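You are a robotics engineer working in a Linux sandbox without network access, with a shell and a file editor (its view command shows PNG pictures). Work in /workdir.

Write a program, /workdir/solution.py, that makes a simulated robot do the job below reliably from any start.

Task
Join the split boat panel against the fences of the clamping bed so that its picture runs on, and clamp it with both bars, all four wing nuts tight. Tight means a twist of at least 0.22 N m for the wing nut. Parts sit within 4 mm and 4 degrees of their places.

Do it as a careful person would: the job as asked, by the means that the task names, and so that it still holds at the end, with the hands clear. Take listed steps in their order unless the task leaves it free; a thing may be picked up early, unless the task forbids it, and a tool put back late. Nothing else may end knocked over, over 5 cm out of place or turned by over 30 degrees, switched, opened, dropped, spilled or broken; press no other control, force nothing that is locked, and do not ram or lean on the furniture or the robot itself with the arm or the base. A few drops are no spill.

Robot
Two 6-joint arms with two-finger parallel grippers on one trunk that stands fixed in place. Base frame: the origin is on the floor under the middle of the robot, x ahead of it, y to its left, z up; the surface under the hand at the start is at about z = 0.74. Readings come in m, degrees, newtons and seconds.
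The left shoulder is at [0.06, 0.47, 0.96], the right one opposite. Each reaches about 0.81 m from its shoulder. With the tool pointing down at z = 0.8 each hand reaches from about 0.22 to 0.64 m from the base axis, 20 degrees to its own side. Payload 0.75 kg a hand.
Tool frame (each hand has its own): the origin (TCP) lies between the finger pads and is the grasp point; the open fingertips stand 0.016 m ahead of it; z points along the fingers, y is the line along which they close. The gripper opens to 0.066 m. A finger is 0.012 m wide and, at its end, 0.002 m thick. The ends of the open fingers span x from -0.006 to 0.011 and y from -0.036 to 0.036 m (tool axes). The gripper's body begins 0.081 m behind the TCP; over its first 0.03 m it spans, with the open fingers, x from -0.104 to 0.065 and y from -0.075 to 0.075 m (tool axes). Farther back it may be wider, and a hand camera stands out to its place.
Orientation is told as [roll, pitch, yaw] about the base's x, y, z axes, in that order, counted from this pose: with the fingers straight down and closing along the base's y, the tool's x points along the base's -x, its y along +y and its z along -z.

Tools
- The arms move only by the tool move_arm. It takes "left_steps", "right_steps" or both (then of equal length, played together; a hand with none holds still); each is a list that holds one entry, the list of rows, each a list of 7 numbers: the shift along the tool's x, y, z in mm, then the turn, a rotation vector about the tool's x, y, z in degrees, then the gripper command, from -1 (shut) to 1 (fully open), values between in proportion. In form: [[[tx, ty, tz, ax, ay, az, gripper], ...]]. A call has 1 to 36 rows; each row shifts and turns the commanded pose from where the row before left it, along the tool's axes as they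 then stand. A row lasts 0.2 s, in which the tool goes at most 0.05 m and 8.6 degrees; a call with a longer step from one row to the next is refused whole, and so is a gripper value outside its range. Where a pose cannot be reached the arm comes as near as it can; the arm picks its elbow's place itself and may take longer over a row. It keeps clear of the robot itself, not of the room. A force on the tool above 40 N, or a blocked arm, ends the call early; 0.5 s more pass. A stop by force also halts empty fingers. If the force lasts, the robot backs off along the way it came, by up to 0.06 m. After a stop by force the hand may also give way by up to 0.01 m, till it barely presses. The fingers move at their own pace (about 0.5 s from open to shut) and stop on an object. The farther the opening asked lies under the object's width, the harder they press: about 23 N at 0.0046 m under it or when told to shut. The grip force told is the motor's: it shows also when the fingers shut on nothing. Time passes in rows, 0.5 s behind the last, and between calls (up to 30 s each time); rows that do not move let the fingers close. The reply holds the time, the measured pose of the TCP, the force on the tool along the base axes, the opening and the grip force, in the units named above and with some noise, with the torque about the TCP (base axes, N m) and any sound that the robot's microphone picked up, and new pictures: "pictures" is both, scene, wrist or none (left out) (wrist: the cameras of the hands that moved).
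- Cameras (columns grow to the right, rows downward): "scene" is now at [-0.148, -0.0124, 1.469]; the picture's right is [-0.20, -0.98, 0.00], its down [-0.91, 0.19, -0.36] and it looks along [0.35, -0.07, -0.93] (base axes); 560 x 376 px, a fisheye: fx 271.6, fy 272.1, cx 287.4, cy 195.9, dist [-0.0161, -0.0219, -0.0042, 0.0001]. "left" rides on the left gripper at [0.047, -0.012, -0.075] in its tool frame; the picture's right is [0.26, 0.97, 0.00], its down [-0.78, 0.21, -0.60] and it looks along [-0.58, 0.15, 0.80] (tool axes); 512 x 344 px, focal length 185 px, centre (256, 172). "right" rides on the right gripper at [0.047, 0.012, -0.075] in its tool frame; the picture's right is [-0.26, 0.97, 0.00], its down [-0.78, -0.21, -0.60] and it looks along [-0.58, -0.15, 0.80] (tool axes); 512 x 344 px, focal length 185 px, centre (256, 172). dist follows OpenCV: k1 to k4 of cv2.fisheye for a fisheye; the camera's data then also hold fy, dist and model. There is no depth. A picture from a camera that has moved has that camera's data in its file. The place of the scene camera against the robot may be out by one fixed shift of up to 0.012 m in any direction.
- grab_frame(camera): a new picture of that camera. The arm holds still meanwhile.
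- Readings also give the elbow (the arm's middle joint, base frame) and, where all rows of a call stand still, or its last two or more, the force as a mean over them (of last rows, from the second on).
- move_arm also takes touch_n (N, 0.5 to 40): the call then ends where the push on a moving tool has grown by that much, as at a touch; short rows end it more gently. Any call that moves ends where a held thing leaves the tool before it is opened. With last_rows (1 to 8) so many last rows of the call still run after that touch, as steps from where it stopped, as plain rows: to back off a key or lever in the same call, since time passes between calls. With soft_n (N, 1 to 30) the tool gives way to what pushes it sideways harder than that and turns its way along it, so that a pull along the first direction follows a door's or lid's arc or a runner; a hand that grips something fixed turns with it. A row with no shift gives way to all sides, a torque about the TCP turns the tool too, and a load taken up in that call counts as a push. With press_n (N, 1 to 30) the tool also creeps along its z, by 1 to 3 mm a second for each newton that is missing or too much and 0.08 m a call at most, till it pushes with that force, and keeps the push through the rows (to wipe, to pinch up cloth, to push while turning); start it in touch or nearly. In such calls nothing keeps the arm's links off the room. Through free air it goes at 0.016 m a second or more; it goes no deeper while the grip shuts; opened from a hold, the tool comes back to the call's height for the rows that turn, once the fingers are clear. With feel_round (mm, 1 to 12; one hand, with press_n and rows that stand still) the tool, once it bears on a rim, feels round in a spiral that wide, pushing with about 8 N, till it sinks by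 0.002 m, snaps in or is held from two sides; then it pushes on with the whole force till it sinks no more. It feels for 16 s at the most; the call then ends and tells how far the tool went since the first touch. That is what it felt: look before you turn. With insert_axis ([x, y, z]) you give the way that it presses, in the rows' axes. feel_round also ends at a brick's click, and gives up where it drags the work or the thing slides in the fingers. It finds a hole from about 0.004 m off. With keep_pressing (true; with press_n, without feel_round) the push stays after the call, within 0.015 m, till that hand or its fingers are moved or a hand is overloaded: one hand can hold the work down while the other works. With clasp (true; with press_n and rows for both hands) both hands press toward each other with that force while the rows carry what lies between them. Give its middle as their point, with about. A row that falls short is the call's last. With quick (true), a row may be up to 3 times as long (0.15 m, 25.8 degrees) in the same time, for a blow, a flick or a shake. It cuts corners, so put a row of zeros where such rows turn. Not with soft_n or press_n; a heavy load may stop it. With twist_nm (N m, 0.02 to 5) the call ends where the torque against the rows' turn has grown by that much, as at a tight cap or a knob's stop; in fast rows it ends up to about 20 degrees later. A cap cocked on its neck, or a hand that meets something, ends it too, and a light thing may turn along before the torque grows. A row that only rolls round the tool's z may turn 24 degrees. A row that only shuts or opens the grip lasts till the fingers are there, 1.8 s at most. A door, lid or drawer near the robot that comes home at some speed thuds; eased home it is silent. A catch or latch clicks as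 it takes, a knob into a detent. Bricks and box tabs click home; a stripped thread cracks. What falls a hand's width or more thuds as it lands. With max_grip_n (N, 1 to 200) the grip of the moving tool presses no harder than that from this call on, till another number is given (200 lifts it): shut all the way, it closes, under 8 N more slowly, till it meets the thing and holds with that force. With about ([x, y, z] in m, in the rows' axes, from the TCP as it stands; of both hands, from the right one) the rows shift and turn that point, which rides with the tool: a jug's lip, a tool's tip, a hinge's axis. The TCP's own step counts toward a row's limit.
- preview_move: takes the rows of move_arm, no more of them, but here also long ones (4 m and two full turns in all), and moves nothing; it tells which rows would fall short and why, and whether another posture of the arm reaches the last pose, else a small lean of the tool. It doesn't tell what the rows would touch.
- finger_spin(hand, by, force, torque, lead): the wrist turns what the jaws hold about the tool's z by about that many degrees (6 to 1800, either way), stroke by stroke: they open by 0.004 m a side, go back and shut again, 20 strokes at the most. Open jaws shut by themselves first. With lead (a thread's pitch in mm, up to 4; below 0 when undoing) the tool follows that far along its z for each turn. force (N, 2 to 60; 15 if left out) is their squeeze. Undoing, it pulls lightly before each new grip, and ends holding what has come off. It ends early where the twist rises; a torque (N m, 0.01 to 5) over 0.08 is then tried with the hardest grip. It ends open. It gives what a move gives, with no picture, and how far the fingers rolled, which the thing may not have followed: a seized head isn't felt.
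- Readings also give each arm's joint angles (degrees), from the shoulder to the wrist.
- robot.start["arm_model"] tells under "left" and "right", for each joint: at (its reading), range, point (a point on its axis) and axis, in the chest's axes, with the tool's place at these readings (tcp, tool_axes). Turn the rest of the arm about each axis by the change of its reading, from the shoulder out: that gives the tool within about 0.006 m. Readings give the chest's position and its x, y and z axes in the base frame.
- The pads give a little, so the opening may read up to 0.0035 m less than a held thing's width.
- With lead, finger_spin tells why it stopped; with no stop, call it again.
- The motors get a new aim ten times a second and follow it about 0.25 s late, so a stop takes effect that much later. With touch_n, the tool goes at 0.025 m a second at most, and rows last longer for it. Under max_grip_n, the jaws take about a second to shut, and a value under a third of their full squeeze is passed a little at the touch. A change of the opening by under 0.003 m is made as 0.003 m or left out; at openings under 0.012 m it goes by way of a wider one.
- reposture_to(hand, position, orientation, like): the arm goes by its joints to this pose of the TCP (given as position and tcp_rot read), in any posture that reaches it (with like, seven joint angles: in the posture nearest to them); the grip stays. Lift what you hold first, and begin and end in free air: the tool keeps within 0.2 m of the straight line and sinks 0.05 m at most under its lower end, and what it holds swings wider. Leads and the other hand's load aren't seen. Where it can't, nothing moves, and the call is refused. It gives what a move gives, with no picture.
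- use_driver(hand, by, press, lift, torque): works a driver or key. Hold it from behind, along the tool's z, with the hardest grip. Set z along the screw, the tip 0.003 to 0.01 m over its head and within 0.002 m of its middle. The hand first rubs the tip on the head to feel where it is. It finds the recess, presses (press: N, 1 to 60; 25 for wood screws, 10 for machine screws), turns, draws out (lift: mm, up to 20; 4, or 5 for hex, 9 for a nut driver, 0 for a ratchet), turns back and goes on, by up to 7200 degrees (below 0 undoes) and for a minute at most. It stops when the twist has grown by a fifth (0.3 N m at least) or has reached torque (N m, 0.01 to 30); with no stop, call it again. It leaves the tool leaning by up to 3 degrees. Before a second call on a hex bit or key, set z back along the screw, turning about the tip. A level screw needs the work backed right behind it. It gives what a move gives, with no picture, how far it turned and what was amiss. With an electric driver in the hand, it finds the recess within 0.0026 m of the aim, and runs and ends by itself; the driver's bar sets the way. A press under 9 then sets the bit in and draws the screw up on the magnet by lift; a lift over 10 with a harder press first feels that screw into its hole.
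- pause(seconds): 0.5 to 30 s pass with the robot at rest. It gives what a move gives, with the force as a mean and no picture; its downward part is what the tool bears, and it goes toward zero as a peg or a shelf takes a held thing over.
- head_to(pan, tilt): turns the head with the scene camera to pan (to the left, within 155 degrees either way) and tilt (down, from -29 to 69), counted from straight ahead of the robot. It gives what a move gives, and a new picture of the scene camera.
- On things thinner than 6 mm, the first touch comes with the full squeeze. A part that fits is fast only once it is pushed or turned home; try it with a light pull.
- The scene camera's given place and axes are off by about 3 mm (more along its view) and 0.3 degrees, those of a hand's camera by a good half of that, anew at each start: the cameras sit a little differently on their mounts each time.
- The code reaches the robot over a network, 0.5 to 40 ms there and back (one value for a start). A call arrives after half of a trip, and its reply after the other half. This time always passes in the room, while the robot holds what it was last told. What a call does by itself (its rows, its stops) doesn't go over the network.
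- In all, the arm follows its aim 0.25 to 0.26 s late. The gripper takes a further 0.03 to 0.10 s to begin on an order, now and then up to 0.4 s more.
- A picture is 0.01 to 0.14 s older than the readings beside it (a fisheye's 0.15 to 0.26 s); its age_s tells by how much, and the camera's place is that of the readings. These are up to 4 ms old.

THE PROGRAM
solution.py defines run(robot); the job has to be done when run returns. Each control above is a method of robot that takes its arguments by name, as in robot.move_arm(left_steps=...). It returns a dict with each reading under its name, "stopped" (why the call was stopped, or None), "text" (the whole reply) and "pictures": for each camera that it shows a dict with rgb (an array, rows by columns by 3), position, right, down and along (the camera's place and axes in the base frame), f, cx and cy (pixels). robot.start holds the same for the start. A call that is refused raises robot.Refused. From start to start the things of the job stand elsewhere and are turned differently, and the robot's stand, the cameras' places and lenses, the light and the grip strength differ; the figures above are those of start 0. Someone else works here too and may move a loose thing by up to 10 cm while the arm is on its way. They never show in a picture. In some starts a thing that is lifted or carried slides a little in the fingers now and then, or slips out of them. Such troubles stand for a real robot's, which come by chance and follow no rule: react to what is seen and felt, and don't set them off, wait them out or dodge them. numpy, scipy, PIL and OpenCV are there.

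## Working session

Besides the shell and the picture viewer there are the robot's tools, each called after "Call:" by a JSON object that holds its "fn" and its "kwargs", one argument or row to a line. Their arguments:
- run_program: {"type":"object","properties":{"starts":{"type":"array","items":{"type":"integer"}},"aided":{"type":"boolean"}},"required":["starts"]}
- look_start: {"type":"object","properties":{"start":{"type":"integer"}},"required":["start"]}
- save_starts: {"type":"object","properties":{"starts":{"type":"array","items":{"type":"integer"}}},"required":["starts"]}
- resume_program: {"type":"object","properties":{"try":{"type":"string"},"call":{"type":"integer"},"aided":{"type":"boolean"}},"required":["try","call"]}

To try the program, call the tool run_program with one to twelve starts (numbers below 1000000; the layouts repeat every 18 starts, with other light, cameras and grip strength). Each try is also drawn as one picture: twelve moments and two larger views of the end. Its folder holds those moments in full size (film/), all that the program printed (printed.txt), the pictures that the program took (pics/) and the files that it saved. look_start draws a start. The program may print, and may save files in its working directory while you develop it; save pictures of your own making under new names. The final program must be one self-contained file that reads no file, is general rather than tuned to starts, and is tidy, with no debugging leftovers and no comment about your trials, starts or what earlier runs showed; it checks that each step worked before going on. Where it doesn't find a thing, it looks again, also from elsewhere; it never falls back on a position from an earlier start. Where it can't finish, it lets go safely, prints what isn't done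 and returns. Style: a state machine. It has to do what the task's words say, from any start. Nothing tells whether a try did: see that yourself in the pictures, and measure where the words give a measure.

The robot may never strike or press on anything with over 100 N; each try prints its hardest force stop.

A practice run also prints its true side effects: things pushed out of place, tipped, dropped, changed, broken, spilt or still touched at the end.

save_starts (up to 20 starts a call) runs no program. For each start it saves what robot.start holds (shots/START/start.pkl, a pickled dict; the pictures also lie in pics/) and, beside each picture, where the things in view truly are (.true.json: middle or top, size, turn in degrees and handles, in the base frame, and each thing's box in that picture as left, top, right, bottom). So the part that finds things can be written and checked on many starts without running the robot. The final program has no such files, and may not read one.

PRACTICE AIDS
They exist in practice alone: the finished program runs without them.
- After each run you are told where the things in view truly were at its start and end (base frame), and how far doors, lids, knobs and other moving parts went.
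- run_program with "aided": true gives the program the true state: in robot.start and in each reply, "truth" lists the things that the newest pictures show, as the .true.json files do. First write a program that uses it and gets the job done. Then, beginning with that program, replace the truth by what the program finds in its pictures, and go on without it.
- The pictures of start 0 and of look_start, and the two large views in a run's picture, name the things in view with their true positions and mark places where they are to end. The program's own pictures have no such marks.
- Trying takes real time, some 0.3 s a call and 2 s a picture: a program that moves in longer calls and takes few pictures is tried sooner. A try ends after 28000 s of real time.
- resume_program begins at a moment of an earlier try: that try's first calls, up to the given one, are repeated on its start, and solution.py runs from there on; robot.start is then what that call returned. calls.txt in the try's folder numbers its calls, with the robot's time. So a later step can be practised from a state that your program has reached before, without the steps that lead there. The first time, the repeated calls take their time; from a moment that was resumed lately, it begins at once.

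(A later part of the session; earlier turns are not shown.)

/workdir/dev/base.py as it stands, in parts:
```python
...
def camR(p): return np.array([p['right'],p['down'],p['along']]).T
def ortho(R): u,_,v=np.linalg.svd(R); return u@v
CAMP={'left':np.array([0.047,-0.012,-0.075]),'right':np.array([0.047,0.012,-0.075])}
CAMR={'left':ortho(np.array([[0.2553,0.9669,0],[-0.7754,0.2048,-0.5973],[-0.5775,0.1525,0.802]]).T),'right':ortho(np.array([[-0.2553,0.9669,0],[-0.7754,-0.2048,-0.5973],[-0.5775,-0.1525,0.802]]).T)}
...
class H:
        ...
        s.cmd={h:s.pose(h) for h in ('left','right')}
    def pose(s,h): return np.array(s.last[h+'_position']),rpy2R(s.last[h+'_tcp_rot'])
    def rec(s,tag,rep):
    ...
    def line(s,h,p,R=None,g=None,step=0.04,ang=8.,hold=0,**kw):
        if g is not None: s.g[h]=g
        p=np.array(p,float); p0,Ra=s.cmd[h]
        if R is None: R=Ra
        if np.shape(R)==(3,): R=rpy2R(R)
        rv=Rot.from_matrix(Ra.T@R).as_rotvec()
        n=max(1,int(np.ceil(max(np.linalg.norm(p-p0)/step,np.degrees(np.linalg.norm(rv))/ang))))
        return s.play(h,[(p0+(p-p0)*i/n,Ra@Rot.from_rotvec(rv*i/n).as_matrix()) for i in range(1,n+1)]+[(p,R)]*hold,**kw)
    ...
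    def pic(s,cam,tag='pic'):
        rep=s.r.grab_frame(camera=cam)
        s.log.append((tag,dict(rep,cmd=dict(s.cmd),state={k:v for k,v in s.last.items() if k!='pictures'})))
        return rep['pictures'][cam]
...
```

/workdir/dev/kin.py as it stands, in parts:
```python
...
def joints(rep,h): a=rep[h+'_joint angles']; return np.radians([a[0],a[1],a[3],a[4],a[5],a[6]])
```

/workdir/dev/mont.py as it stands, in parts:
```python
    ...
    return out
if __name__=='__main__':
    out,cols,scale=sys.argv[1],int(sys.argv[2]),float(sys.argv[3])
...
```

View /workdir/v/a.png

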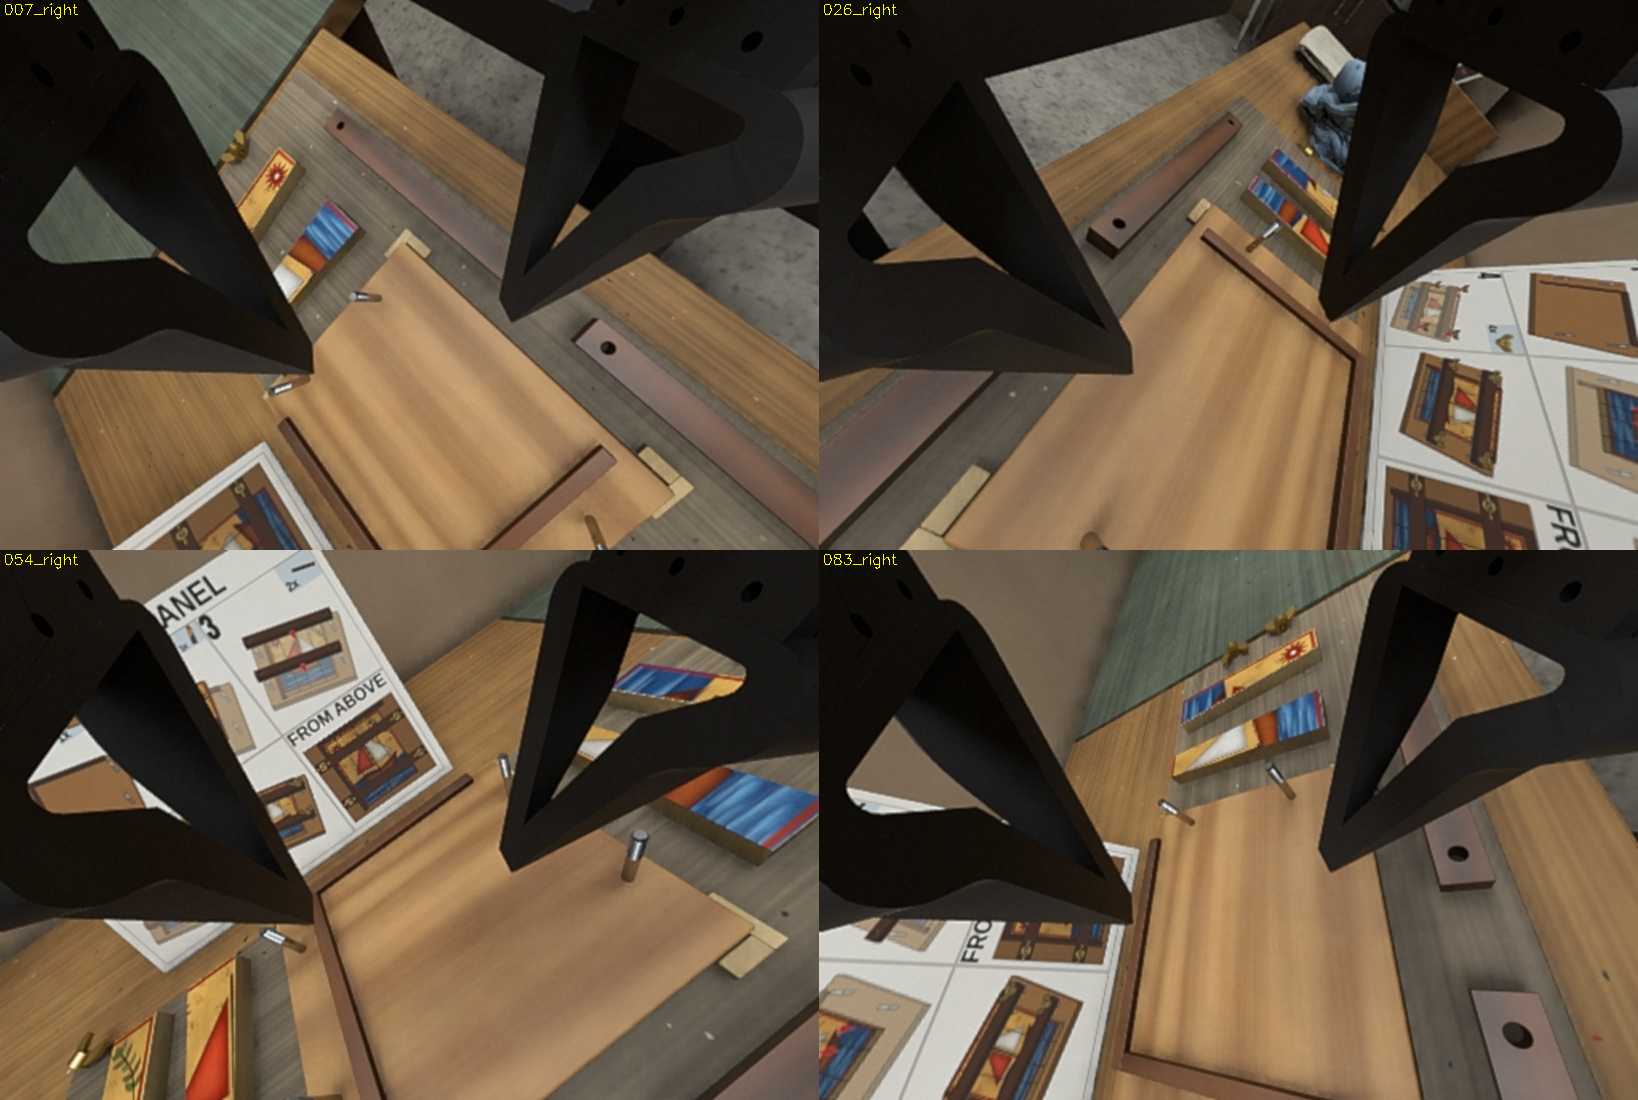

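```bash
cd /workdir/dev; cat > sfm.py <<'EOF'
from base import *
from scipy.optimize import least_squares
from scipy.sparse import lil_matrix
def load(run,tags=None):
    st,log=pickle.load(open(f'/workdir/runs/{run}/log.pkl','rb'))
    V=[]
    for tag,r in log:
        if 'state' in r and (tags is None or tag in tags):
            for h,p in r['pictures'].items():
                if h!='scene': V.append(dict(h=h,tag=tag,rgb=p['rgb'],c=np.array(p['position']),R=ortho(camR(p)),f=p['f'],cx=p['cx'],cy=p['cy'],st=r['state'],cmd=r['cmd'][h]))
    return st,V
def fingermask(V,h):
    m=np.percentile([v['rgb'].max(2) for v in V if v['h']==h],85,axis=0)<75
    return cv2.dilate(m.astype(np.uint8),np.ones((7,7)))>0
def sfm(V):
    M={h:fingermask(V,h) for h in {v['h'] for v in V}}
    sift=cv2.SIFT_create(1500,contrastThreshold=0.02)
    for v in V:
        g=cv2.resize(cv2.cvtColor(v['rgb'],cv2.COLOR_RGB2GRAY),None,fx=2,fy=2,interpolation=cv2.INTER_CUBIC)
        m=cv2.resize((~M[v['h']]).astype(np.uint8),None,fx=2,fy=2)
        k,d=sift.detectAndCompute(g,m); d=np.sqrt(d/d.sum(1,keepdims=True))
        v['uv']=(np.array([x.pt for x in k])-0.25+0.5)/2; v['d']=d
        v['n']=np.c_[(v['uv']-[v['cx'],v['cy']])/v['f'],np.ones(len(k))]
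    par={}
    def find(a):
        while par.setdefault(a,a)!=a: a=par[a]
        return a
    mem={}
    for i in range(len(V)):
        for j in range(i):
            a,b=V[i],V[j]; S=a['d']@b['d'].T; o=np.argsort(-S,1)[:,:2]; r=np.arange(len(S))
            d1=np.sqrt(np.maximum(2-2*S[r,o[:,0]],0)); d2=np.sqrt(2-2*S[r,o[:,1]])
            ok=(d1<0.8*d2)&(S.argmax(0)[o[:,0]]==r); ia=r[ok]; ib=o[ok,0]
            ra=a['n'][ia]@a['R'].T; rb=b['n'][ib]@b['R'].T
            pa=a['c']+ra*((0.765-a['c'][2])/ra[:,2])[:,None]; pb=b['c']+rb*((0.765-b['c'][2])/rb[:,2])[:,None]
            ok=(np.linalg.norm(pa-pb,axis=1)<0.15)&(ra[:,2]<0)&(rb[:,2]<0); ia=ia[ok]; ib=ib[ok]
            if len(ia)<15: continue
            E,inl=cv2.findEssentialMat(a['n'][ia,:2].copy(),b['n'][ib,:2].copy(),np.eye(3),cv2.RANSAC,0.999,0.7/185)
            if inl is None or inl.sum()<15: continue
            for x,y in zip(ia[inl[:,0]>0],ib[inl[:,0]>0]):
                A,B=find((i,x)),find((j,y))
                if A!=B:
                    ma=mem.setdefault(A,{A[0]}); mb=mem.setdefault(B,{B[0]})
                    if not ma&mb: par[A]=B; mb|=ma
    T={}
    for k in list(par): T.setdefault(find(k),[]).append(k)
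    T=[t for t in T.values() if len(t)>=4]
    X=[];obs=[]
    for t in T:
        A=np.zeros((3,3));b=np.zeros(3)
        for i,k in t:
            r=V[i]['R']@V[i]['n'][k]; r/=np.linalg.norm(r); P=np.eye(3)-np.outer(r,r); A+=P; b+=P@V[i]['c']
        if np.linalg.eigvalsh(A)[0]<0.03: continue
        x=np.linalg.solve(A,b)
        if x[2]>0.95 or x[2]<0.68: continue
        obs+=[(i,len(X),*V[i]['n'][k][:2]) for i,k in t]; X.append(x)
    X=np.array(X); obs=np.array(obs); ci=obs[:,0].astype(int); pi=obs[:,1].astype(int)
    print(len(X),len(obs),np.bincount(ci).min())
    C=np.array([v['c'] for v in V]); R=np.array([v['R'] for v in V]); C0=C.copy(); Rr=R.copy()
    n=len(V)
    import scipy.sparse as sp, scipy.sparse.linalg as spl
    for it,sc in enumerate([10]*3+[4]*3+[1.5]*4+[0.5]*10):
        D=X[pi]-C[ci]; Y=np.einsum('nji,nj->ni',R[ci],D); e=(Y[:,:2]/Y[:,2:]-obs[:,2:])*185
        w=1/np.sqrt(1+(e**2).sum(1)/sc**2)/0.4*(Y[:,2]>0.03)
        Jp=np.zeros((len(e),2,3)); Jp[:,0,0]=Jp[:,1,1]=1/Y[:,2]; Jp[:,:,2]=-Y[:,:2]/Y[:,2:]**2
        JX=185*np.einsum('nab,ncb->nac',Jp,R[ci]); Jw=np.cross(JX,D[:,None,:])
        J=np.concatenate([-JX,Jw,JX],2)*w[:,None,None]
        cols=np.concatenate([6*ci[:,None]+np.arange(6),6*n+3*pi[:,None]+np.arange(3)],1)
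        Js=sp.csr_matrix((J.ravel(),(np.repeat(np.arange(2*len(e)),9),np.repeat(cols[:,None],2,1).ravel())),shape=(2*len(e),6*n+3*len(X)))
        pw=np.r_[np.tile([1/0.01**2]*3+[1/0.06**2]*3,n),np.full(3*len(X),1/0.05**2)]
        pe=np.r_[np.c_[C-C0,Rot.from_matrix(R@Rr.transpose(0,2,1)).as_rotvec()].ravel(),np.zeros(3*len(X))]
        d=-spl.spsolve((Js.T@Js+sp.diags(pw)).tocsc(),Js.T@(e*w[:,None]).ravel()+pw*pe)
        dc=d[:6*n].reshape(n,6); C+=dc[:,:3]; R=Rot.from_rotvec(dc[:,3:]).as_matrix()@R; X+=d[6*n:].reshape(-1,3)
    print('median',np.median(np.linalg.norm(e,axis=1)))
    for i,v in enumerate(V): v['C']=C[i]; v['RR']=R[i]; v['nobs']=int((ci==i).sum()); v['mask']=M[v['h']]; del v['d']
    return X
def orthoimg(v,z,x0,x1,y0,y1,res,key=('C','RR')):
    xs=np.arange(x1,x0,-res)-res/2; ys=np.arange(y1,y0,-res)-res/2
    P=np.stack([*np.meshgrid(xs,ys,indexing='ij'),np.full((len(xs),len(ys)),z)],-1)
    Y=(P-v[key[0]])@v[key[1]]; uv=(Y[...,:2]/Y[...,2:]*v['f']+[v['cx']-.5,v['cy']-.5]).astype(np.float32)
    im=cv2.remap(v['rgb'],uv[...,0],uv[...,1],cv2.INTER_CUBIC)
    ok=(cv2.remap((~v['mask']).astype(np.uint8),uv[...,0],uv[...,1],cv2.INTER_NEAREST)>0)&(Y[...,2]>0.02)
    d=P-v[key[0]]; w=ok*(np.abs(d[...,2])/np.linalg.norm(d,axis=-1)**3)
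    return im,w
if __name__=='__main__':
    for run in sys.argv[1:]:
        st,V=load(run); X=sfm(V); pickle.dump((V,X),open(f'/workdir/dev/{run}.sfm','wb'))
EOF
time python3 sfm.py 004_start0 004_start4
cat > t2.py <<'EOF'
from sfm import *
V,X=pickle.load(open('004_start0.sfm','rb'))
np.set_printoptions(suppress=True,linewidth=200)
for v in V[::3]:
    h=v['h']; Rt=v['R']@CAMR[h].T; RT=v['RR']@CAMR[h].T
    dp=(v['C']-RT@CAMP[h])-(v['c']-Rt@CAMP[h])
    print(h[0],v['nobs'],np.degrees(joints(v['st'],h)).round(0),(dp*1000).round(1),Rot.from_matrix(RT@Rt.T).as_rotvec(degrees=True).round(1),Rot.from_matrix(Rt.T@RT).as_rotvec(degrees=True).round(1))
print(np.histogram(X[(X[:,0]<0.6),2],np.arange(0.73,0.79,0.002)))
EOF
python3 t2.py
```

```text
2429 23452 41
median 0.28779724215752334
1705 14598 47
median 0.2546224365602457
r 180 [  66.   30.   76.  -33.   57. -164.] [-7.9  1.1 -0.5] [ 1.7 -1.5 -1. ] [-1.1  1.6  1.6]
r 277 [  42.   26.   84.   17.   46. -114.] [-8.1  4.8  8.5] [ 0.9 -2.7 -3.1] [2.5 2.9 1.8]
r 440 [ 48.  37.  60.   7.  66. -66.] [-5.9  6.1  5.9] [ 1.4 -2.4 -2.6] [3.3 0.1 1.9]
r 385 [ 53.  52.  41.  -0.  69. -51.] [-4.3  3.6  6.3] [ 1.7 -2.3 -2.2] [ 3.  -0.6  1.9]
r 370 [42. 54. 32. 16. 80. -7.] [-3.3  1.1  6.9] [ 1.3 -2.7 -3. ] [ 1.7 -3.4  1.9]
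r 369 [56. 33. 67. -5. 58. 20.] [-0.4  4.4  5.8] [ 1.9 -2.2 -2. ] [ 0.5 -3.   1.8]
r 427 [ 62.  38.  59. -17.  63.  40.] [-0.5  3.6  4.7] [ 2.  -2.  -1.4] [-0.2 -2.6  1.7]
r 441 [43. 36. 74. 17. 43. 74.] [-1.2 -4.5  7.9] [ 1.2 -2.8 -3.2] [-3.1 -2.7  1.6]
r 405 [42. 39. 56. 20. 70. 86.] [-3.2 -2.6  3.6] [ 1.1 -2.8 -3.3] [-3.6 -1.7  1.9]
r 349 [ 69.  51.  44. -33.  76. 113.] [-0.7 -2.2  2.2] [ 1.8 -1.8 -0.7] [-2.  -0.7  1.6]
r 425 [ 56.  28.  80.  -2.  41. 126.] [-3.2 -1.5  4. ] [ 1.8 -2.3 -2.3] [-3.4 -0.1  1.5]
r 408 [ 64.  41.  61. -28.  59. 144.] [-3.9 -2.3  2.5] [ 1.8 -1.8 -1.1] [-2.3  0.3  1.6]
l 189 [  55.   45.   42.  -19.   88. -163.] [-2.4  3.1 -6.2] [-1.4  1.3  3.9] [-1.2 -1.3 -3.9]
l 92 [  52.   50.   28.   -9.  100. -123.] [-3.4 -0.8 -4.8] [-0.9  1.6  3.3] [-0.2 -1.9 -3.3]
l 189 [ 29.  22.  92.  29.  47. -49.] [  8.3 -13.1   0.6] [-2.7  3.7  2.8] [ 2.6 -1.1 -4.6]
l 375 [ 53.  48.  42. -13.  91. -16.] [ 6.6 -1.9 -2.5] [-1.1  1.   3.8] [ 1.7  0.2 -3.8]
l 440 [33. 23. 90. 31. 54. 28.] [ 7.7 -6.4 -1.4] [-1.5  3.8  2.9] [ 1.2  2.1 -4.4]
l 445 [45. 42. 42.  3. 85. 56.] [ 3.7  1.9 -3.7] [-0.8  2.3  3.1] [ 0.2  1.8 -3.5]
l 456 [47. 32. 65. -1. 69. 68.] [ 5.3  2.1 -4.6] [-1.2  2.4  3.7] [-0.2  1.7 -4.2]
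l 463 [50. 43. 49. -2. 86. 81.] [ 4.5  4.9 -2.3] [-0.3  1.6  3.7] [-0.7  1.5 -3.7]
l 329 [ 60.  40.  61. -20.  73.  98.] [ 8.1  8.9 -3.3] [-1.1  1.   4.4] [-1.1  0.8 -4.4]
l 115 [ 28.  41.  56.  26.  86. 115.] [-2.7 -4.9  1.6] [-0.5  3.2  2.3] [-2.1  1.2 -3.2]
l 247 [ 47.  36.  57.  -0.  82. 140.] [-1.2  3.  -3.9] [-0.5  2.1  3.6] [-1.9  0.2 -3.8]
l 175 [ 46.  50.  35.  -2.  88. 160.] [-4.2  1.5 -2.6] [-0.8  2.1  3.3] [-1.9 -0.4 -3.5]
(array([  0,   0,   0,   0,   0,   1,   5,   5,  11,   1,   4,   4,   5,  16,  12,  18,  25,  23,  27,  26,  23,  32,  45,  92, 138, 104,  76, 111, 103,  48]), array([0.73 , 0.732, 0.734, 0.736, 0.738, 0.74 , 0.742, 0.744, 0.746, 0.748, 0.75 , 0.752, 0.754, 0.756, 0.758, 0.76 , 0.762, 0.764, 0.766, 0.768, 0.77 , 0.772, 0.774, 0.776, 0.778, 0.78 , 0.782,
       0.784, 0.786, 0.788, 0.79 ]))
real	3m55.160s
user	5m52.121s
sys	0m9.549s
```

```bash
cd /workdir/dev; cat > t3.py <<'EOF'
from sfm import *
np.set_printoptions(suppress=True,linewidth=200,precision=2)
def grav(h,q):
    p,R,ax=fk(h,q,True); e=ax[2][0]; w=ax[3][0]; s=ax[0][0]
    ms=[(1,0.8,(s+e)/2),(2,0.6,(e+w)/2),(5,0.8,w+R[:,2]*0.07-R[:,0]*0.008)]
    return np.array([sum(a@np.cross(c-o,[0,0,-9.8*m]) for k,m,c in ms if k>=j) for j,(o,a) in enumerate(ax)])
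for run in ['004_start0','004_start4']:
  V,X=pickle.load(open(run+'.sfm','rb'))
  V=[v for v in V if v['nobs']>100]
  for v in V:
    h=v['h']; Rt=v['R']@CAMR[h].T; q=ik(h,v['c']-Rt@CAMP[h],Rt); qj=joints(v['st'],h)
    v['q']=qj; v['tau']=grav(h,qj); v['dir']=np.sign(ik(h,*v['cmd'])-qj)
    p,R=fk(h,qj); v['fix']=(R.T@(v['c']-p),R.T@v['R'])
  for mode in range(4):
    def res(x,show=False):
        S=Rot.from_rotvec(x[:3]*np.pi/180).as_matrix(); c0=np.array([.45,0,.77]); o=[]
        for v in V:
            h=v['h']; y=x[7:].reshape(2,-1)[int(h=='left')]
            d=y[:6].copy()
            if mode>=1: d+=y[12:18]*v['tau']
            if mode>=2: d+=y[18:24]*np.tanh(v['tau']/0.05)
            if mode>=3: d+=y[24:30]*v['dir']
            p,R=fk(h,v['q']+np.radians(d))
            c=p+R@(v['fix'][0]+y[6:9]/1000); Rc=R@Rot.from_rotvec(np.radians(y[9:12])).as_matrix()@v['fix'][1]
            C=c0+S@(v['C']-c0)*(1+x[6]/100)+x[3:6]/1000
            o.append(np.r_[(c-C)*1000,Rot.from_matrix(Rc@(S@v['RR']).T).as_rotvec(degrees=True)*4])
        o=np.array(o)
        if show: return o
        return np.r_[o.ravel(),x[:7]*0.05,x[7:]*np.tile([.3]*6+[.4]*3+[1]*3+[.3]*18,2)]
    r=least_squares(res,np.zeros(7+60),loss='soft_l1',max_nfev=15)
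    o=res(r.x,True); print(run,mode,'rms',np.sqrt(np.median(o**2,0))*1.48/[1,1,1,4,4,4],'sim',r.x[:7])
    for y in r.x[7:].reshape(2,-1): print('   ',*[y[k:k+6] for k in range(0,12+6*mode,6)])
EOF
python3 t3.py
```

```text
004_start0 0 rms [0.28 0.27 0.32 0.04 0.07 0.05] sim [  0.85   1.3    2.51   0.76  15.23 -11.79   3.71]
    [ 0.72  0.    0.07  0.45 -2.71  0.49] [-2.63 -0.73  0.75 -0.16 -0.08  0.06]
    [-1.97  0.12  0.08  2.08  2.17  3.72] [-2.72  1.69  2.63 -0.01 -0.22 -0.38]
004_start0 1 rms [0.83 0.85 0.75 0.12 0.12 0.14] sim [ 0.26  1.    2.4  -0.15  7.89 -3.29  3.75]
    [ 0.74 -2.47  0.6  -0.09 -1.94  0.39] [-3.16 -0.85 -2.48 -0.17 -0.1   0.19] [ 0.    0.2   0.04  0.42 -0.71 -0.1 ]
    [-1.41  0.89 -0.33  2.25  2.42  2.82] [-3.39  0.1   1.06 -0.06 -0.18 -1.71] [-0.   -0.13 -0.11 -1.38  0.04  0.06]
004_start0 2 rms [1.22 0.92 0.93 0.2  0.17 0.14] sim [-0.09  0.87  2.26  0.14  3.72 -1.44  3.55]
    [ 0.63 -1.36  0.35 -0.36 -1.02  0.36] [-2.98 -0.88 -1.44 -0.19 -0.08  0.3 ] [-0.    0.14  0.25  0.39 -0.35 -0.01] [ 0.   -1.36  0.35 -0.03 -0.89 -0.04]
    [-1.24  0.63 -0.17  2.17  2.25  2.69] [-2.95  0.02  0.74 -0.27 -0.02 -1.87] [ 0.   -0.15 -0.26 -0.69 -0.12  0.01] [ 0.    0.63 -0.17  0.13 -0.07  0.11]
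004_start0 3 rms [0.32 0.28 0.22 0.04 0.05 0.04] sim [  0.85   1.3    2.51   0.94  15.24 -12.14   3.73]
    [ 0.71 -0.1  -0.03  0.46 -2.85  0.49] [-2.62 -0.75  0.91 -0.15 -0.07  0.05] [ 0.    0.03  0.05 -0.21 -0.23 -0.1 ] [ 0.   -0.1  -0.03  0.02  0.15  0.03] [-0.    0.02  0.    0.01  0.01  0.  ]
    [-1.99  0.16 -0.02  2.11  2.17  4.55] [-2.53  2.36  2.76 -0.01 -0.22  0.46] [-0.   -0.02  0.03  0.14 -0.15  0.03] [ 0.    0.16 -0.02 -0.05  0.02  0.04] [ 0.01 -0.01 -0.01 -0.03 -0.   -0.03]
004_start4 0 rms [0.29 0.26 0.2  0.03 0.04 0.04] sim [-0.65  0.39 -0.52  2.2  -1.89 -0.46  1.37]
    [-0.22 -0.23 -0.25  0.19 -0.14  1.65] [-0.25  0.08  0.11  0.09 -0.03  0.11]
    [-0.93 -0.65  0.36  2.59 -0.94 -0.23] [ 1.45  0.03  1.49 -0.06 -0.11 -0.01]
004_start4 1 rms [0.27 0.27 0.18 0.03 0.03 0.03] sim [-0.66  0.39 -0.52  2.03 -1.93 -0.23  1.37]
    [-0.21 -0.32 -0.09  0.19 -0.11  1.66] [-0.24  0.09  0.06  0.09 -0.03  0.11] [ 0.    0.01 -0.04  0.1  -0.17  0.53]
    [-0.92 -0.79  0.25  2.6  -0.93 -0.23] [ 1.46  0.03  1.37 -0.06 -0.11 -0.01] [-0.    0.02  0.04 -0.11 -0.1   0.08]
004_start4 2 rms [0.27 0.28 0.17 0.03 0.04 0.03] sim [-0.66  0.39 -0.52  2.01 -1.94 -0.15  1.38]
    [-0.21 -0.17 -0.04  0.18 -0.1   1.66] [-0.24  0.09  0.04  0.09 -0.03  0.11] [-0.    0.01 -0.05  0.06 -0.15 -0.01] [ 0.   -0.17 -0.04  0.01 -0.    0.08]
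    [-0.92 -0.41  0.15  2.6  -0.93 -0.22] [ 1.46  0.03  1.35 -0.06 -0.11 -0.01] [-0.    0.02  0.03 -0.19 -0.12 -0.01] [ 0.   -0.41  0.15  0.02  0.01  0.01]
004_start4 3 rms [0.29 0.28 0.16 0.03 0.04 0.03] sim [-0.66  0.39 -0.52  2.   -1.94 -0.18  1.39]
    [-0.21 -0.17 -0.01  0.18 -0.09  1.66] [-0.24  0.1   0.04  0.09 -0.03  0.11] [-0.    0.01 -0.07  0.07 -0.18 -0.01] [-0.   -0.17 -0.01  0.01  0.01  0.08] [ 0.    0.   -0.    0.01  0.01 -0.  ]
    [-0.92 -0.4   0.14  2.6  -0.91 -0.21] [ 1.48  0.03  1.33 -0.06 -0.1  -0.01] [ 0.    0.02  0.03 -0.23 -0.1   0.  ] [ 0.   -0.4   0.14  0.03  0.    0.  ] [ 0.    0.    0.    0.02  0.02 -0.02]
```

```bash
cd /workdir/dev; cat > t4.py <<'EOF'
from sfm import *
np.set_printoptions(suppress=True,linewidth=200,precision=2)
SIM={'004_start0':[0.85,1.3,2.51,0.76,15.23,-11.79,3.71],'004_start4':[-0.65,0.39,-0.52,2.2,-1.89,-0.46,1.37]}
def views(run):
    V,X=pickle.load(open('/workdir/dev/'+run+'.sfm','rb')); x=np.array(SIM[run])
    S=Rot.from_rotvec(x[:3]*np.pi/180).as_matrix(); c0=np.array([.45,0,.77])
    for v in V: v['C']=c0+S@(v['C']-c0)*(1+x[6]/100)+x[3:6]/1000; v['RR']=S@v['RR']
    return [v for v in V if v['nobs']>100],c0+(X-c0)@S.T*(1+x[6]/100)+x[3:6]/1000
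def mosaic(V,z,box,res,pw=3):
    A=0;W=1e-9
    for v in V:
        im,w=orthoimg(v,z,*box,res); w=w**pw; A=A+im*w[...,None]; W=W+w
    return (A/W[...,None]).clip(0,255).astype(np.uint8)
def grid(im,box,res,step=0.02,o=(0,0)):
    im=np.ascontiguousarray(im[...,::-1])
    for x in np.arange(np.ceil((box[0]-o[0])/step),(box[1]-o[0])/step)*step:
        r=int(round((box[1]-x-o[0])/res)); cv2.line(im,(0,r),(12,r),(0,255,0)); cv2.putText(im,f'{x*1000:.0f}',(14,r+4),0,0.4,(0,255,0))
    for y in np.arange(np.ceil((box[2]-o[1])/step),(box[3]-o[1])/step)*step:
        c=int(round((box[3]-y-o[1])/res)); cv2.line(im,(c,0),(c,12),(0,255,0)); cv2.putText(im,f'{y*1000:.0f}',(c-12,24),0,0.4,(0,255,0))
    return im
if __name__=='__main__':
    V,X=views('004_start0')
    h,e=np.histogram(X[(X[:,0]<0.58)&(X[:,0]>0.3),2],np.arange(0.735,0.79,0.001)); print(dict(zip(e.round(3).tolist(),h.tolist())))
    box=(0.28,0.62,-0.3,0.4)
    cv2.imwrite('../v/a.png',np.vstack([grid(mosaic(V,z,box,0.0005),box,0.0005,o=(0.473,0.055)) for z in (0.764,0.772)]))
EOF
time python3 t4.py
```

```text
{0.735: 0, 0.736: 0, 0.737: 0, 0.738: 5, 0.739: 1, 0.74: 2, 0.741: 2, 0.742: 2, 0.743: 1, 0.744: 1, 0.745: 1, 0.746: 1, 0.747: 1, 0.748: 2, 0.749: 6, 0.75: 6, 0.751: 29, 0.752: 10, 0.753: 6, 0.754: 5, 0.755: 14, 0.756: 11, 0.757: 15, 0.758: 17, 0.759: 14, 0.76: 16, 0.761: 5, 0.762: 9, 0.763: 17, 0.764: 11, 0.765: 9, 0.766: 16, 0.767: 28, 0.768: 33, 0.769: 64, 0.77: 130, 0.771: 174, 0.772: 91, 0.773: 43, 0.774: 30, 0.775: 26, 0.776: 15, 0.777: 13, 0.778: 8, 0.779: 6, 0.78: 4, 0.781: 3, 0.782: 4, 0.783: 7, 0.784: 2, 0.785: 1, 0.786: 0, 0.787: 1, 0.788: 0, 0.789: 3}
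real	0m17.435s
user	0m16.514s
sys	0m2.502s
```

View /workdir/v/a.png

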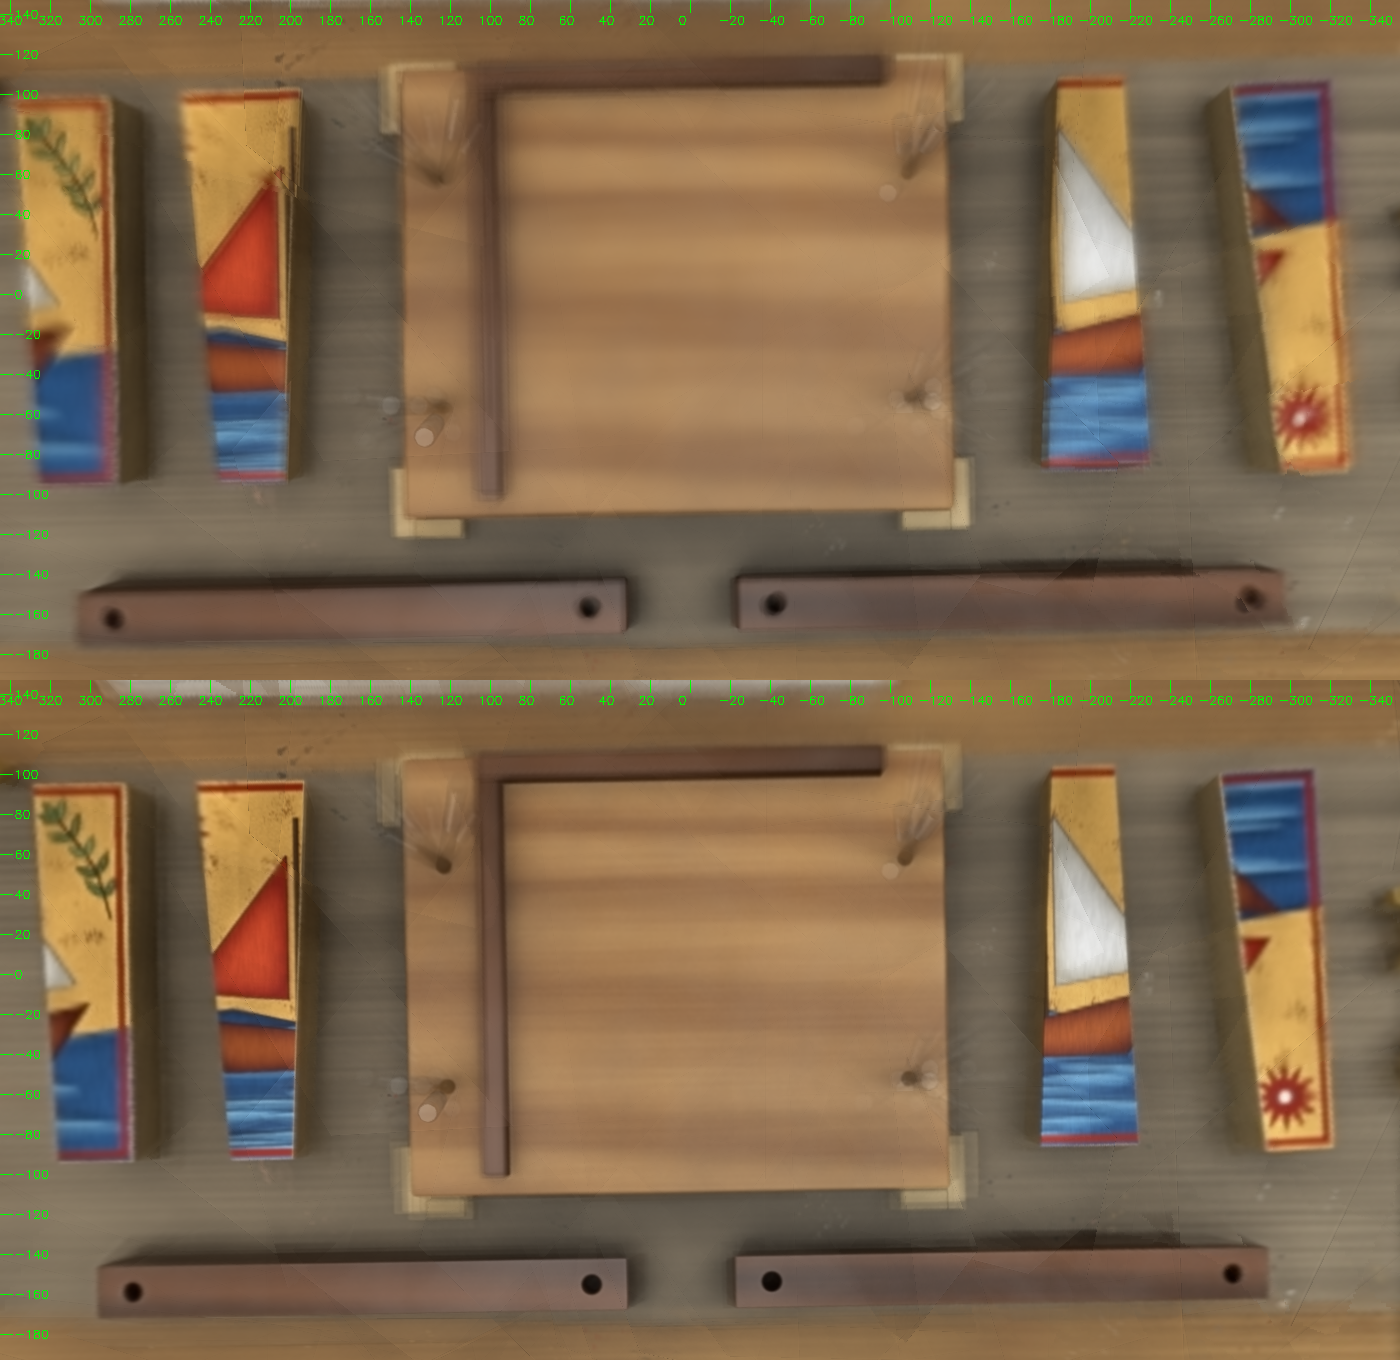

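```bash
cd /workdir/dev; cat > geo.py <<'EOF'
"dev-only: fit dimensions of things to edges in SfM views"
from t4 import *
def prism_edges(poly,z0,z1,step=0.003,n=None):
    poly=np.array(poly,float); out=[]; m=len(poly)
    e=np.roll(poly,-1,0)-poly; s=np.sign(np.sum(poly[:,0]*e[:,1]-poly[:,1]*e[:,0]))
    N=np.c_[e[:,1],-e[:,0],np.zeros(m)]*s; N/=np.linalg.norm(N,axis=1,keepdims=True); Z=np.array([0,0,1.])
    for i in range(m):
        a,b=poly[i],poly[(i+1)%m]
        out+=[(np.r_[a,z1],np.r_[b,z1],N[i],Z),(np.r_[a,z0],np.r_[b,z0],N[i],-Z),(np.r_[a,z0],np.r_[a,z1],N[i],N[i-1])]
    pl=np.r_[np.c_[N,(N[:,:2]*poly).sum(1)],[[0,0,1,z1],[0,0,-1,-z0]]]
    return out,pl
def rect(x0,x1,y0,y1): return [(x0,y0),(x1,y0),(x1,y1),(x0,y1)]
def hidden(P,c,planes,eps=3e-4):
    h=np.zeros(len(P),bool); D=c-P
    for pl in planes:
        a=P@pl[:,:3].T-pl[:,3]+eps; b=D@pl[:,:3].T; t=-a/np.where(np.abs(b)<1e-12,1e-12,b)
        h|=np.maximum(np.where(b<0,t,0).max(1),0)<np.where(b>=0,t,1).min(1)
    return h
def search(v,uv,nrm,reach):
    if 'fl' not in v: v['fl']=v['rgb'].astype(np.float32)
    s=np.arange(-reach-1.5,reach+1.6,0.5); t=np.c_[-nrm[:,1],nrm[:,0]]; pr=0
    for k in(-1,0,1):
        q=(uv[:,None]+s[None,:,None]*nrm[:,None]+k*t[:,None]-.5).astype(np.float32); pr=pr+cv2.remap(v['fl'],q[...,0],q[...,1],cv2.INTER_CUBIC)/3
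    g=np.linalg.norm(pr[:,2:]-pr[:,:-2],axis=2); s=s[1:-1]
    pk=(g[:,1:-1]>=g[:,:-2])&(g[:,1:-1]>g[:,2:]); sc=pk*g[:,1:-1]*np.exp(-.5*(s[1:-1]/(reach*.7))**2); i=sc.argmax(1)+1; r=np.arange(len(i))
    a,b,c=g[r,i-1],g[r,i],g[r,i+1]
    return s[i]+0.25*(a-c)/np.minimum(a-2*b+c,-1e-6),b*(sc.max(1)>0)
def proj(v,P):
    Y=(P-v['C'])@v['RR']; return Y[:,:2]/Y[:,2:]*v['f']+[v['cx'],v['cy']],Y[:,2]
def fitgeo(V,build,x0,reaches=(5,4,3,2,2,1.5),draw=None,minw=2.):
    "build(x)->(edges,planes,cyls) in world"
    names=list(x0); x=np.array([x0[k] for k in names],float)
    E,_,_=build(dict(zip(names,x))); cnt=[max(1,int(np.linalg.norm(e[1]-e[0])/0.003)) for e in E]
    idx=np.repeat(np.arange(len(E)),cnt); fr=np.concatenate([(np.arange(n)+.5)/n for n in cnt])[:,None]
    def pts(x):
        E,pl,cy=build(dict(zip(names,x))); E=np.array(E)[idx]; return E[:,0]*(1-fr)+E[:,1]*fr,E,pl,cy
    def cylpts(cy,c):
        o=[]
        for a,b,r in cy:
            n=np.cross(b-a,c-a); n/=np.linalg.norm(n)
            for s in(-1,1):
                for t in np.linspace(0.1,.9,9): o.append((a+(b-a)*t+s*r*n,b-a))
        return np.array(o).reshape(-1,2,3)
    for reach in reaches:
        P,E,pl,cy=pts(x); Ds=[pts(x+d*0.01) for d in np.eye(len(x))]; Js=[];rs=[];ims=[]
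        for v in V:
            D=v['C']-P; f1=(D*E[:,2]).sum(1)/np.linalg.norm(D,axis=1); f2=(D*E[:,3]).sum(1)/np.linalg.norm(D,axis=1)
            CP=cylpts(cy,v['C']); PP=np.r_[P,CP[:,0]]; T=np.r_[E[:,1]-E[:,0],CP[:,1]]
            ok=np.r_[(np.maximum(f1,f2)>0.2)&((np.minimum(f1,f2)<0)|(np.minimum(f1,f2)>0.2)),np.ones(len(CP),bool)]&~hidden(PP,v['C'],pl)
            uv,z=proj(v,PP); t=proj(v,PP+T*1e-3)[0]-uv; t/=np.linalg.norm(t,axis=1,keepdims=True); n=np.c_[-t[:,1],t[:,0]]
            ok&=(z>0.03)&(z<0.33)&(uv>4).all(1)&(uv<[508,340]).all(1); i=np.where(ok)[0]; i=i[~v['mask'][uv[i,1].astype(int),uv[i,0].astype(int)]]
            if len(i)<3: continue
            d,g=search(v,uv[i],n[i],reach); w=np.clip(g/25,0,1)*(g>6)/np.sqrt(1+(d/(reach/4))**2)
            J=np.array([((proj(v,np.r_[Q[0],cylpts(Q[3],v['C'])[:,0]][i])[0]-uv[i])*n[i]).sum(1)/0.01 for Q in Ds]).T
            Js.append(J*w[:,None]); rs.append(d*w); v['dbg']=(uv[i],uv[i]+d[:,None]*n[i],w)
        J=np.vstack(Js); r=np.concatenate(rs); x+=np.linalg.solve(J.T@J+np.eye(len(x))*1,J.T@r)
    print('rms',r.std().round(3),len(r),{k:round(float(a),2) for k,a in zip(names,x)})
    return dict(zip(names,x))
def overlay(v,s=3,box=None):
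    im=cv2.resize(v['rgb'][...,::-1],None,fx=s,fy=s,interpolation=cv2.INTER_CUBIC)
    for p in v['dbg'][0]: cv2.circle(im,tuple((p*s*8-4).astype(int)),6,(0,255,0),-1,cv2.LINE_AA,3)
    return im
def place(E,pl,cy,x,y,z,yaw):
    R=rz(np.radians(yaw)); t=np.array([x,y,z])/1000
    return [(R@e[0]/1000+t,R@e[1]/1000+t,R@e[2],R@e[3]) for e in E],[np.c_[p[:,:3]@R.T,p[:,3]/1000+p[:,:3]@R.T@t] for p in pl],[(R@np.array(a)/1000+t,R@np.array(b)/1000+t,r/1000) for a,b,r in cy]
def solid(prisms):
    E=[];P=[]
    for p in prisms:
        e,pl=prism_edges(*p); E+=e; P.append(pl)
    return E,P
def bed(a):
    E,P=solid([(rect(-a['bx'],a['bx'],-a['by'],a['by']),0,a['t']),(rect(a['l0'],a['f0'],a['li'],a['lo']),a['t'],a['fh']),(rect(a['f0'],a['f1'],a['fr'],a['fl']),a['t'],a['fh'])])
    cy=[((sx*a['sx']+a['ox'],sy*a['sy'],a['t']+15),(sx*a['sx']+a['ox'],sy*a['sy'],62),a['sr']) for sx in(-1,1) for sy in(-1,1)]
    return place(E,P,cy,a['x'],a['y'],a['z'],a['yaw'])
if __name__=='__main__':
  for run,p in (('004_start0',(473.5,61,0.9)),('004_start4',(423,-45,0))):
    V,X=views(run)
    a=fitgeo(V,bed,dict(x=p[0],y=p[1],z=751.5,yaw=p[2],bx=110,by=135,t=15,l0=-100,f0=98,f1=108,li=85,lo=95,fh=25,fr=-100,fl=95,sx=55,sy=115,ox=0,sr=3.5),reaches=(6,5,4,3,3,2,2,1.5))
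    if run=='004_start0': cv2.imwrite('../v/a.png',np.vstack([overlay(V[k],2.5) for k in (3,50)]))
EOF
time python3 geo.py
```

```text
rms 0.215 34329 {'x': 473.67, 'y': 61.58, 'z': 750.6, 'yaw': 0.99, 'bx': 109.22, 'by': 133.97, 't': 21.46, 'l0': -100.23, 'f0': 96.0, 'f1': 112.49, 'li': 85.06, 'lo': 100.15, 'fh': 21.77, 'fr': -103.92, 'fl': 99.61, 'sx': 55.01, 'sy': 115.6, 'ox': -0.64, 'sr': 2.86}
rms 0.235 29298 {'x': 422.37, 'y': -45.68, 'z': 754.26, 'yaw': 0.08, 'bx': 104.09, 'by': 133.42, 't': 21.21, 'l0': -96.19, 'f0': 100.33, 'f1': 103.65, 'li': 84.34, 'lo': 98.01, 'fh': 21.55, 'fr': -100.8, 'fl': 98.35, 'sx': 54.88, 'sy': 114.46, 'ox': 2.9, 'sr': 2.24}
real	0m11.415s
user	0m12.530s
sys	0m0.460s
```

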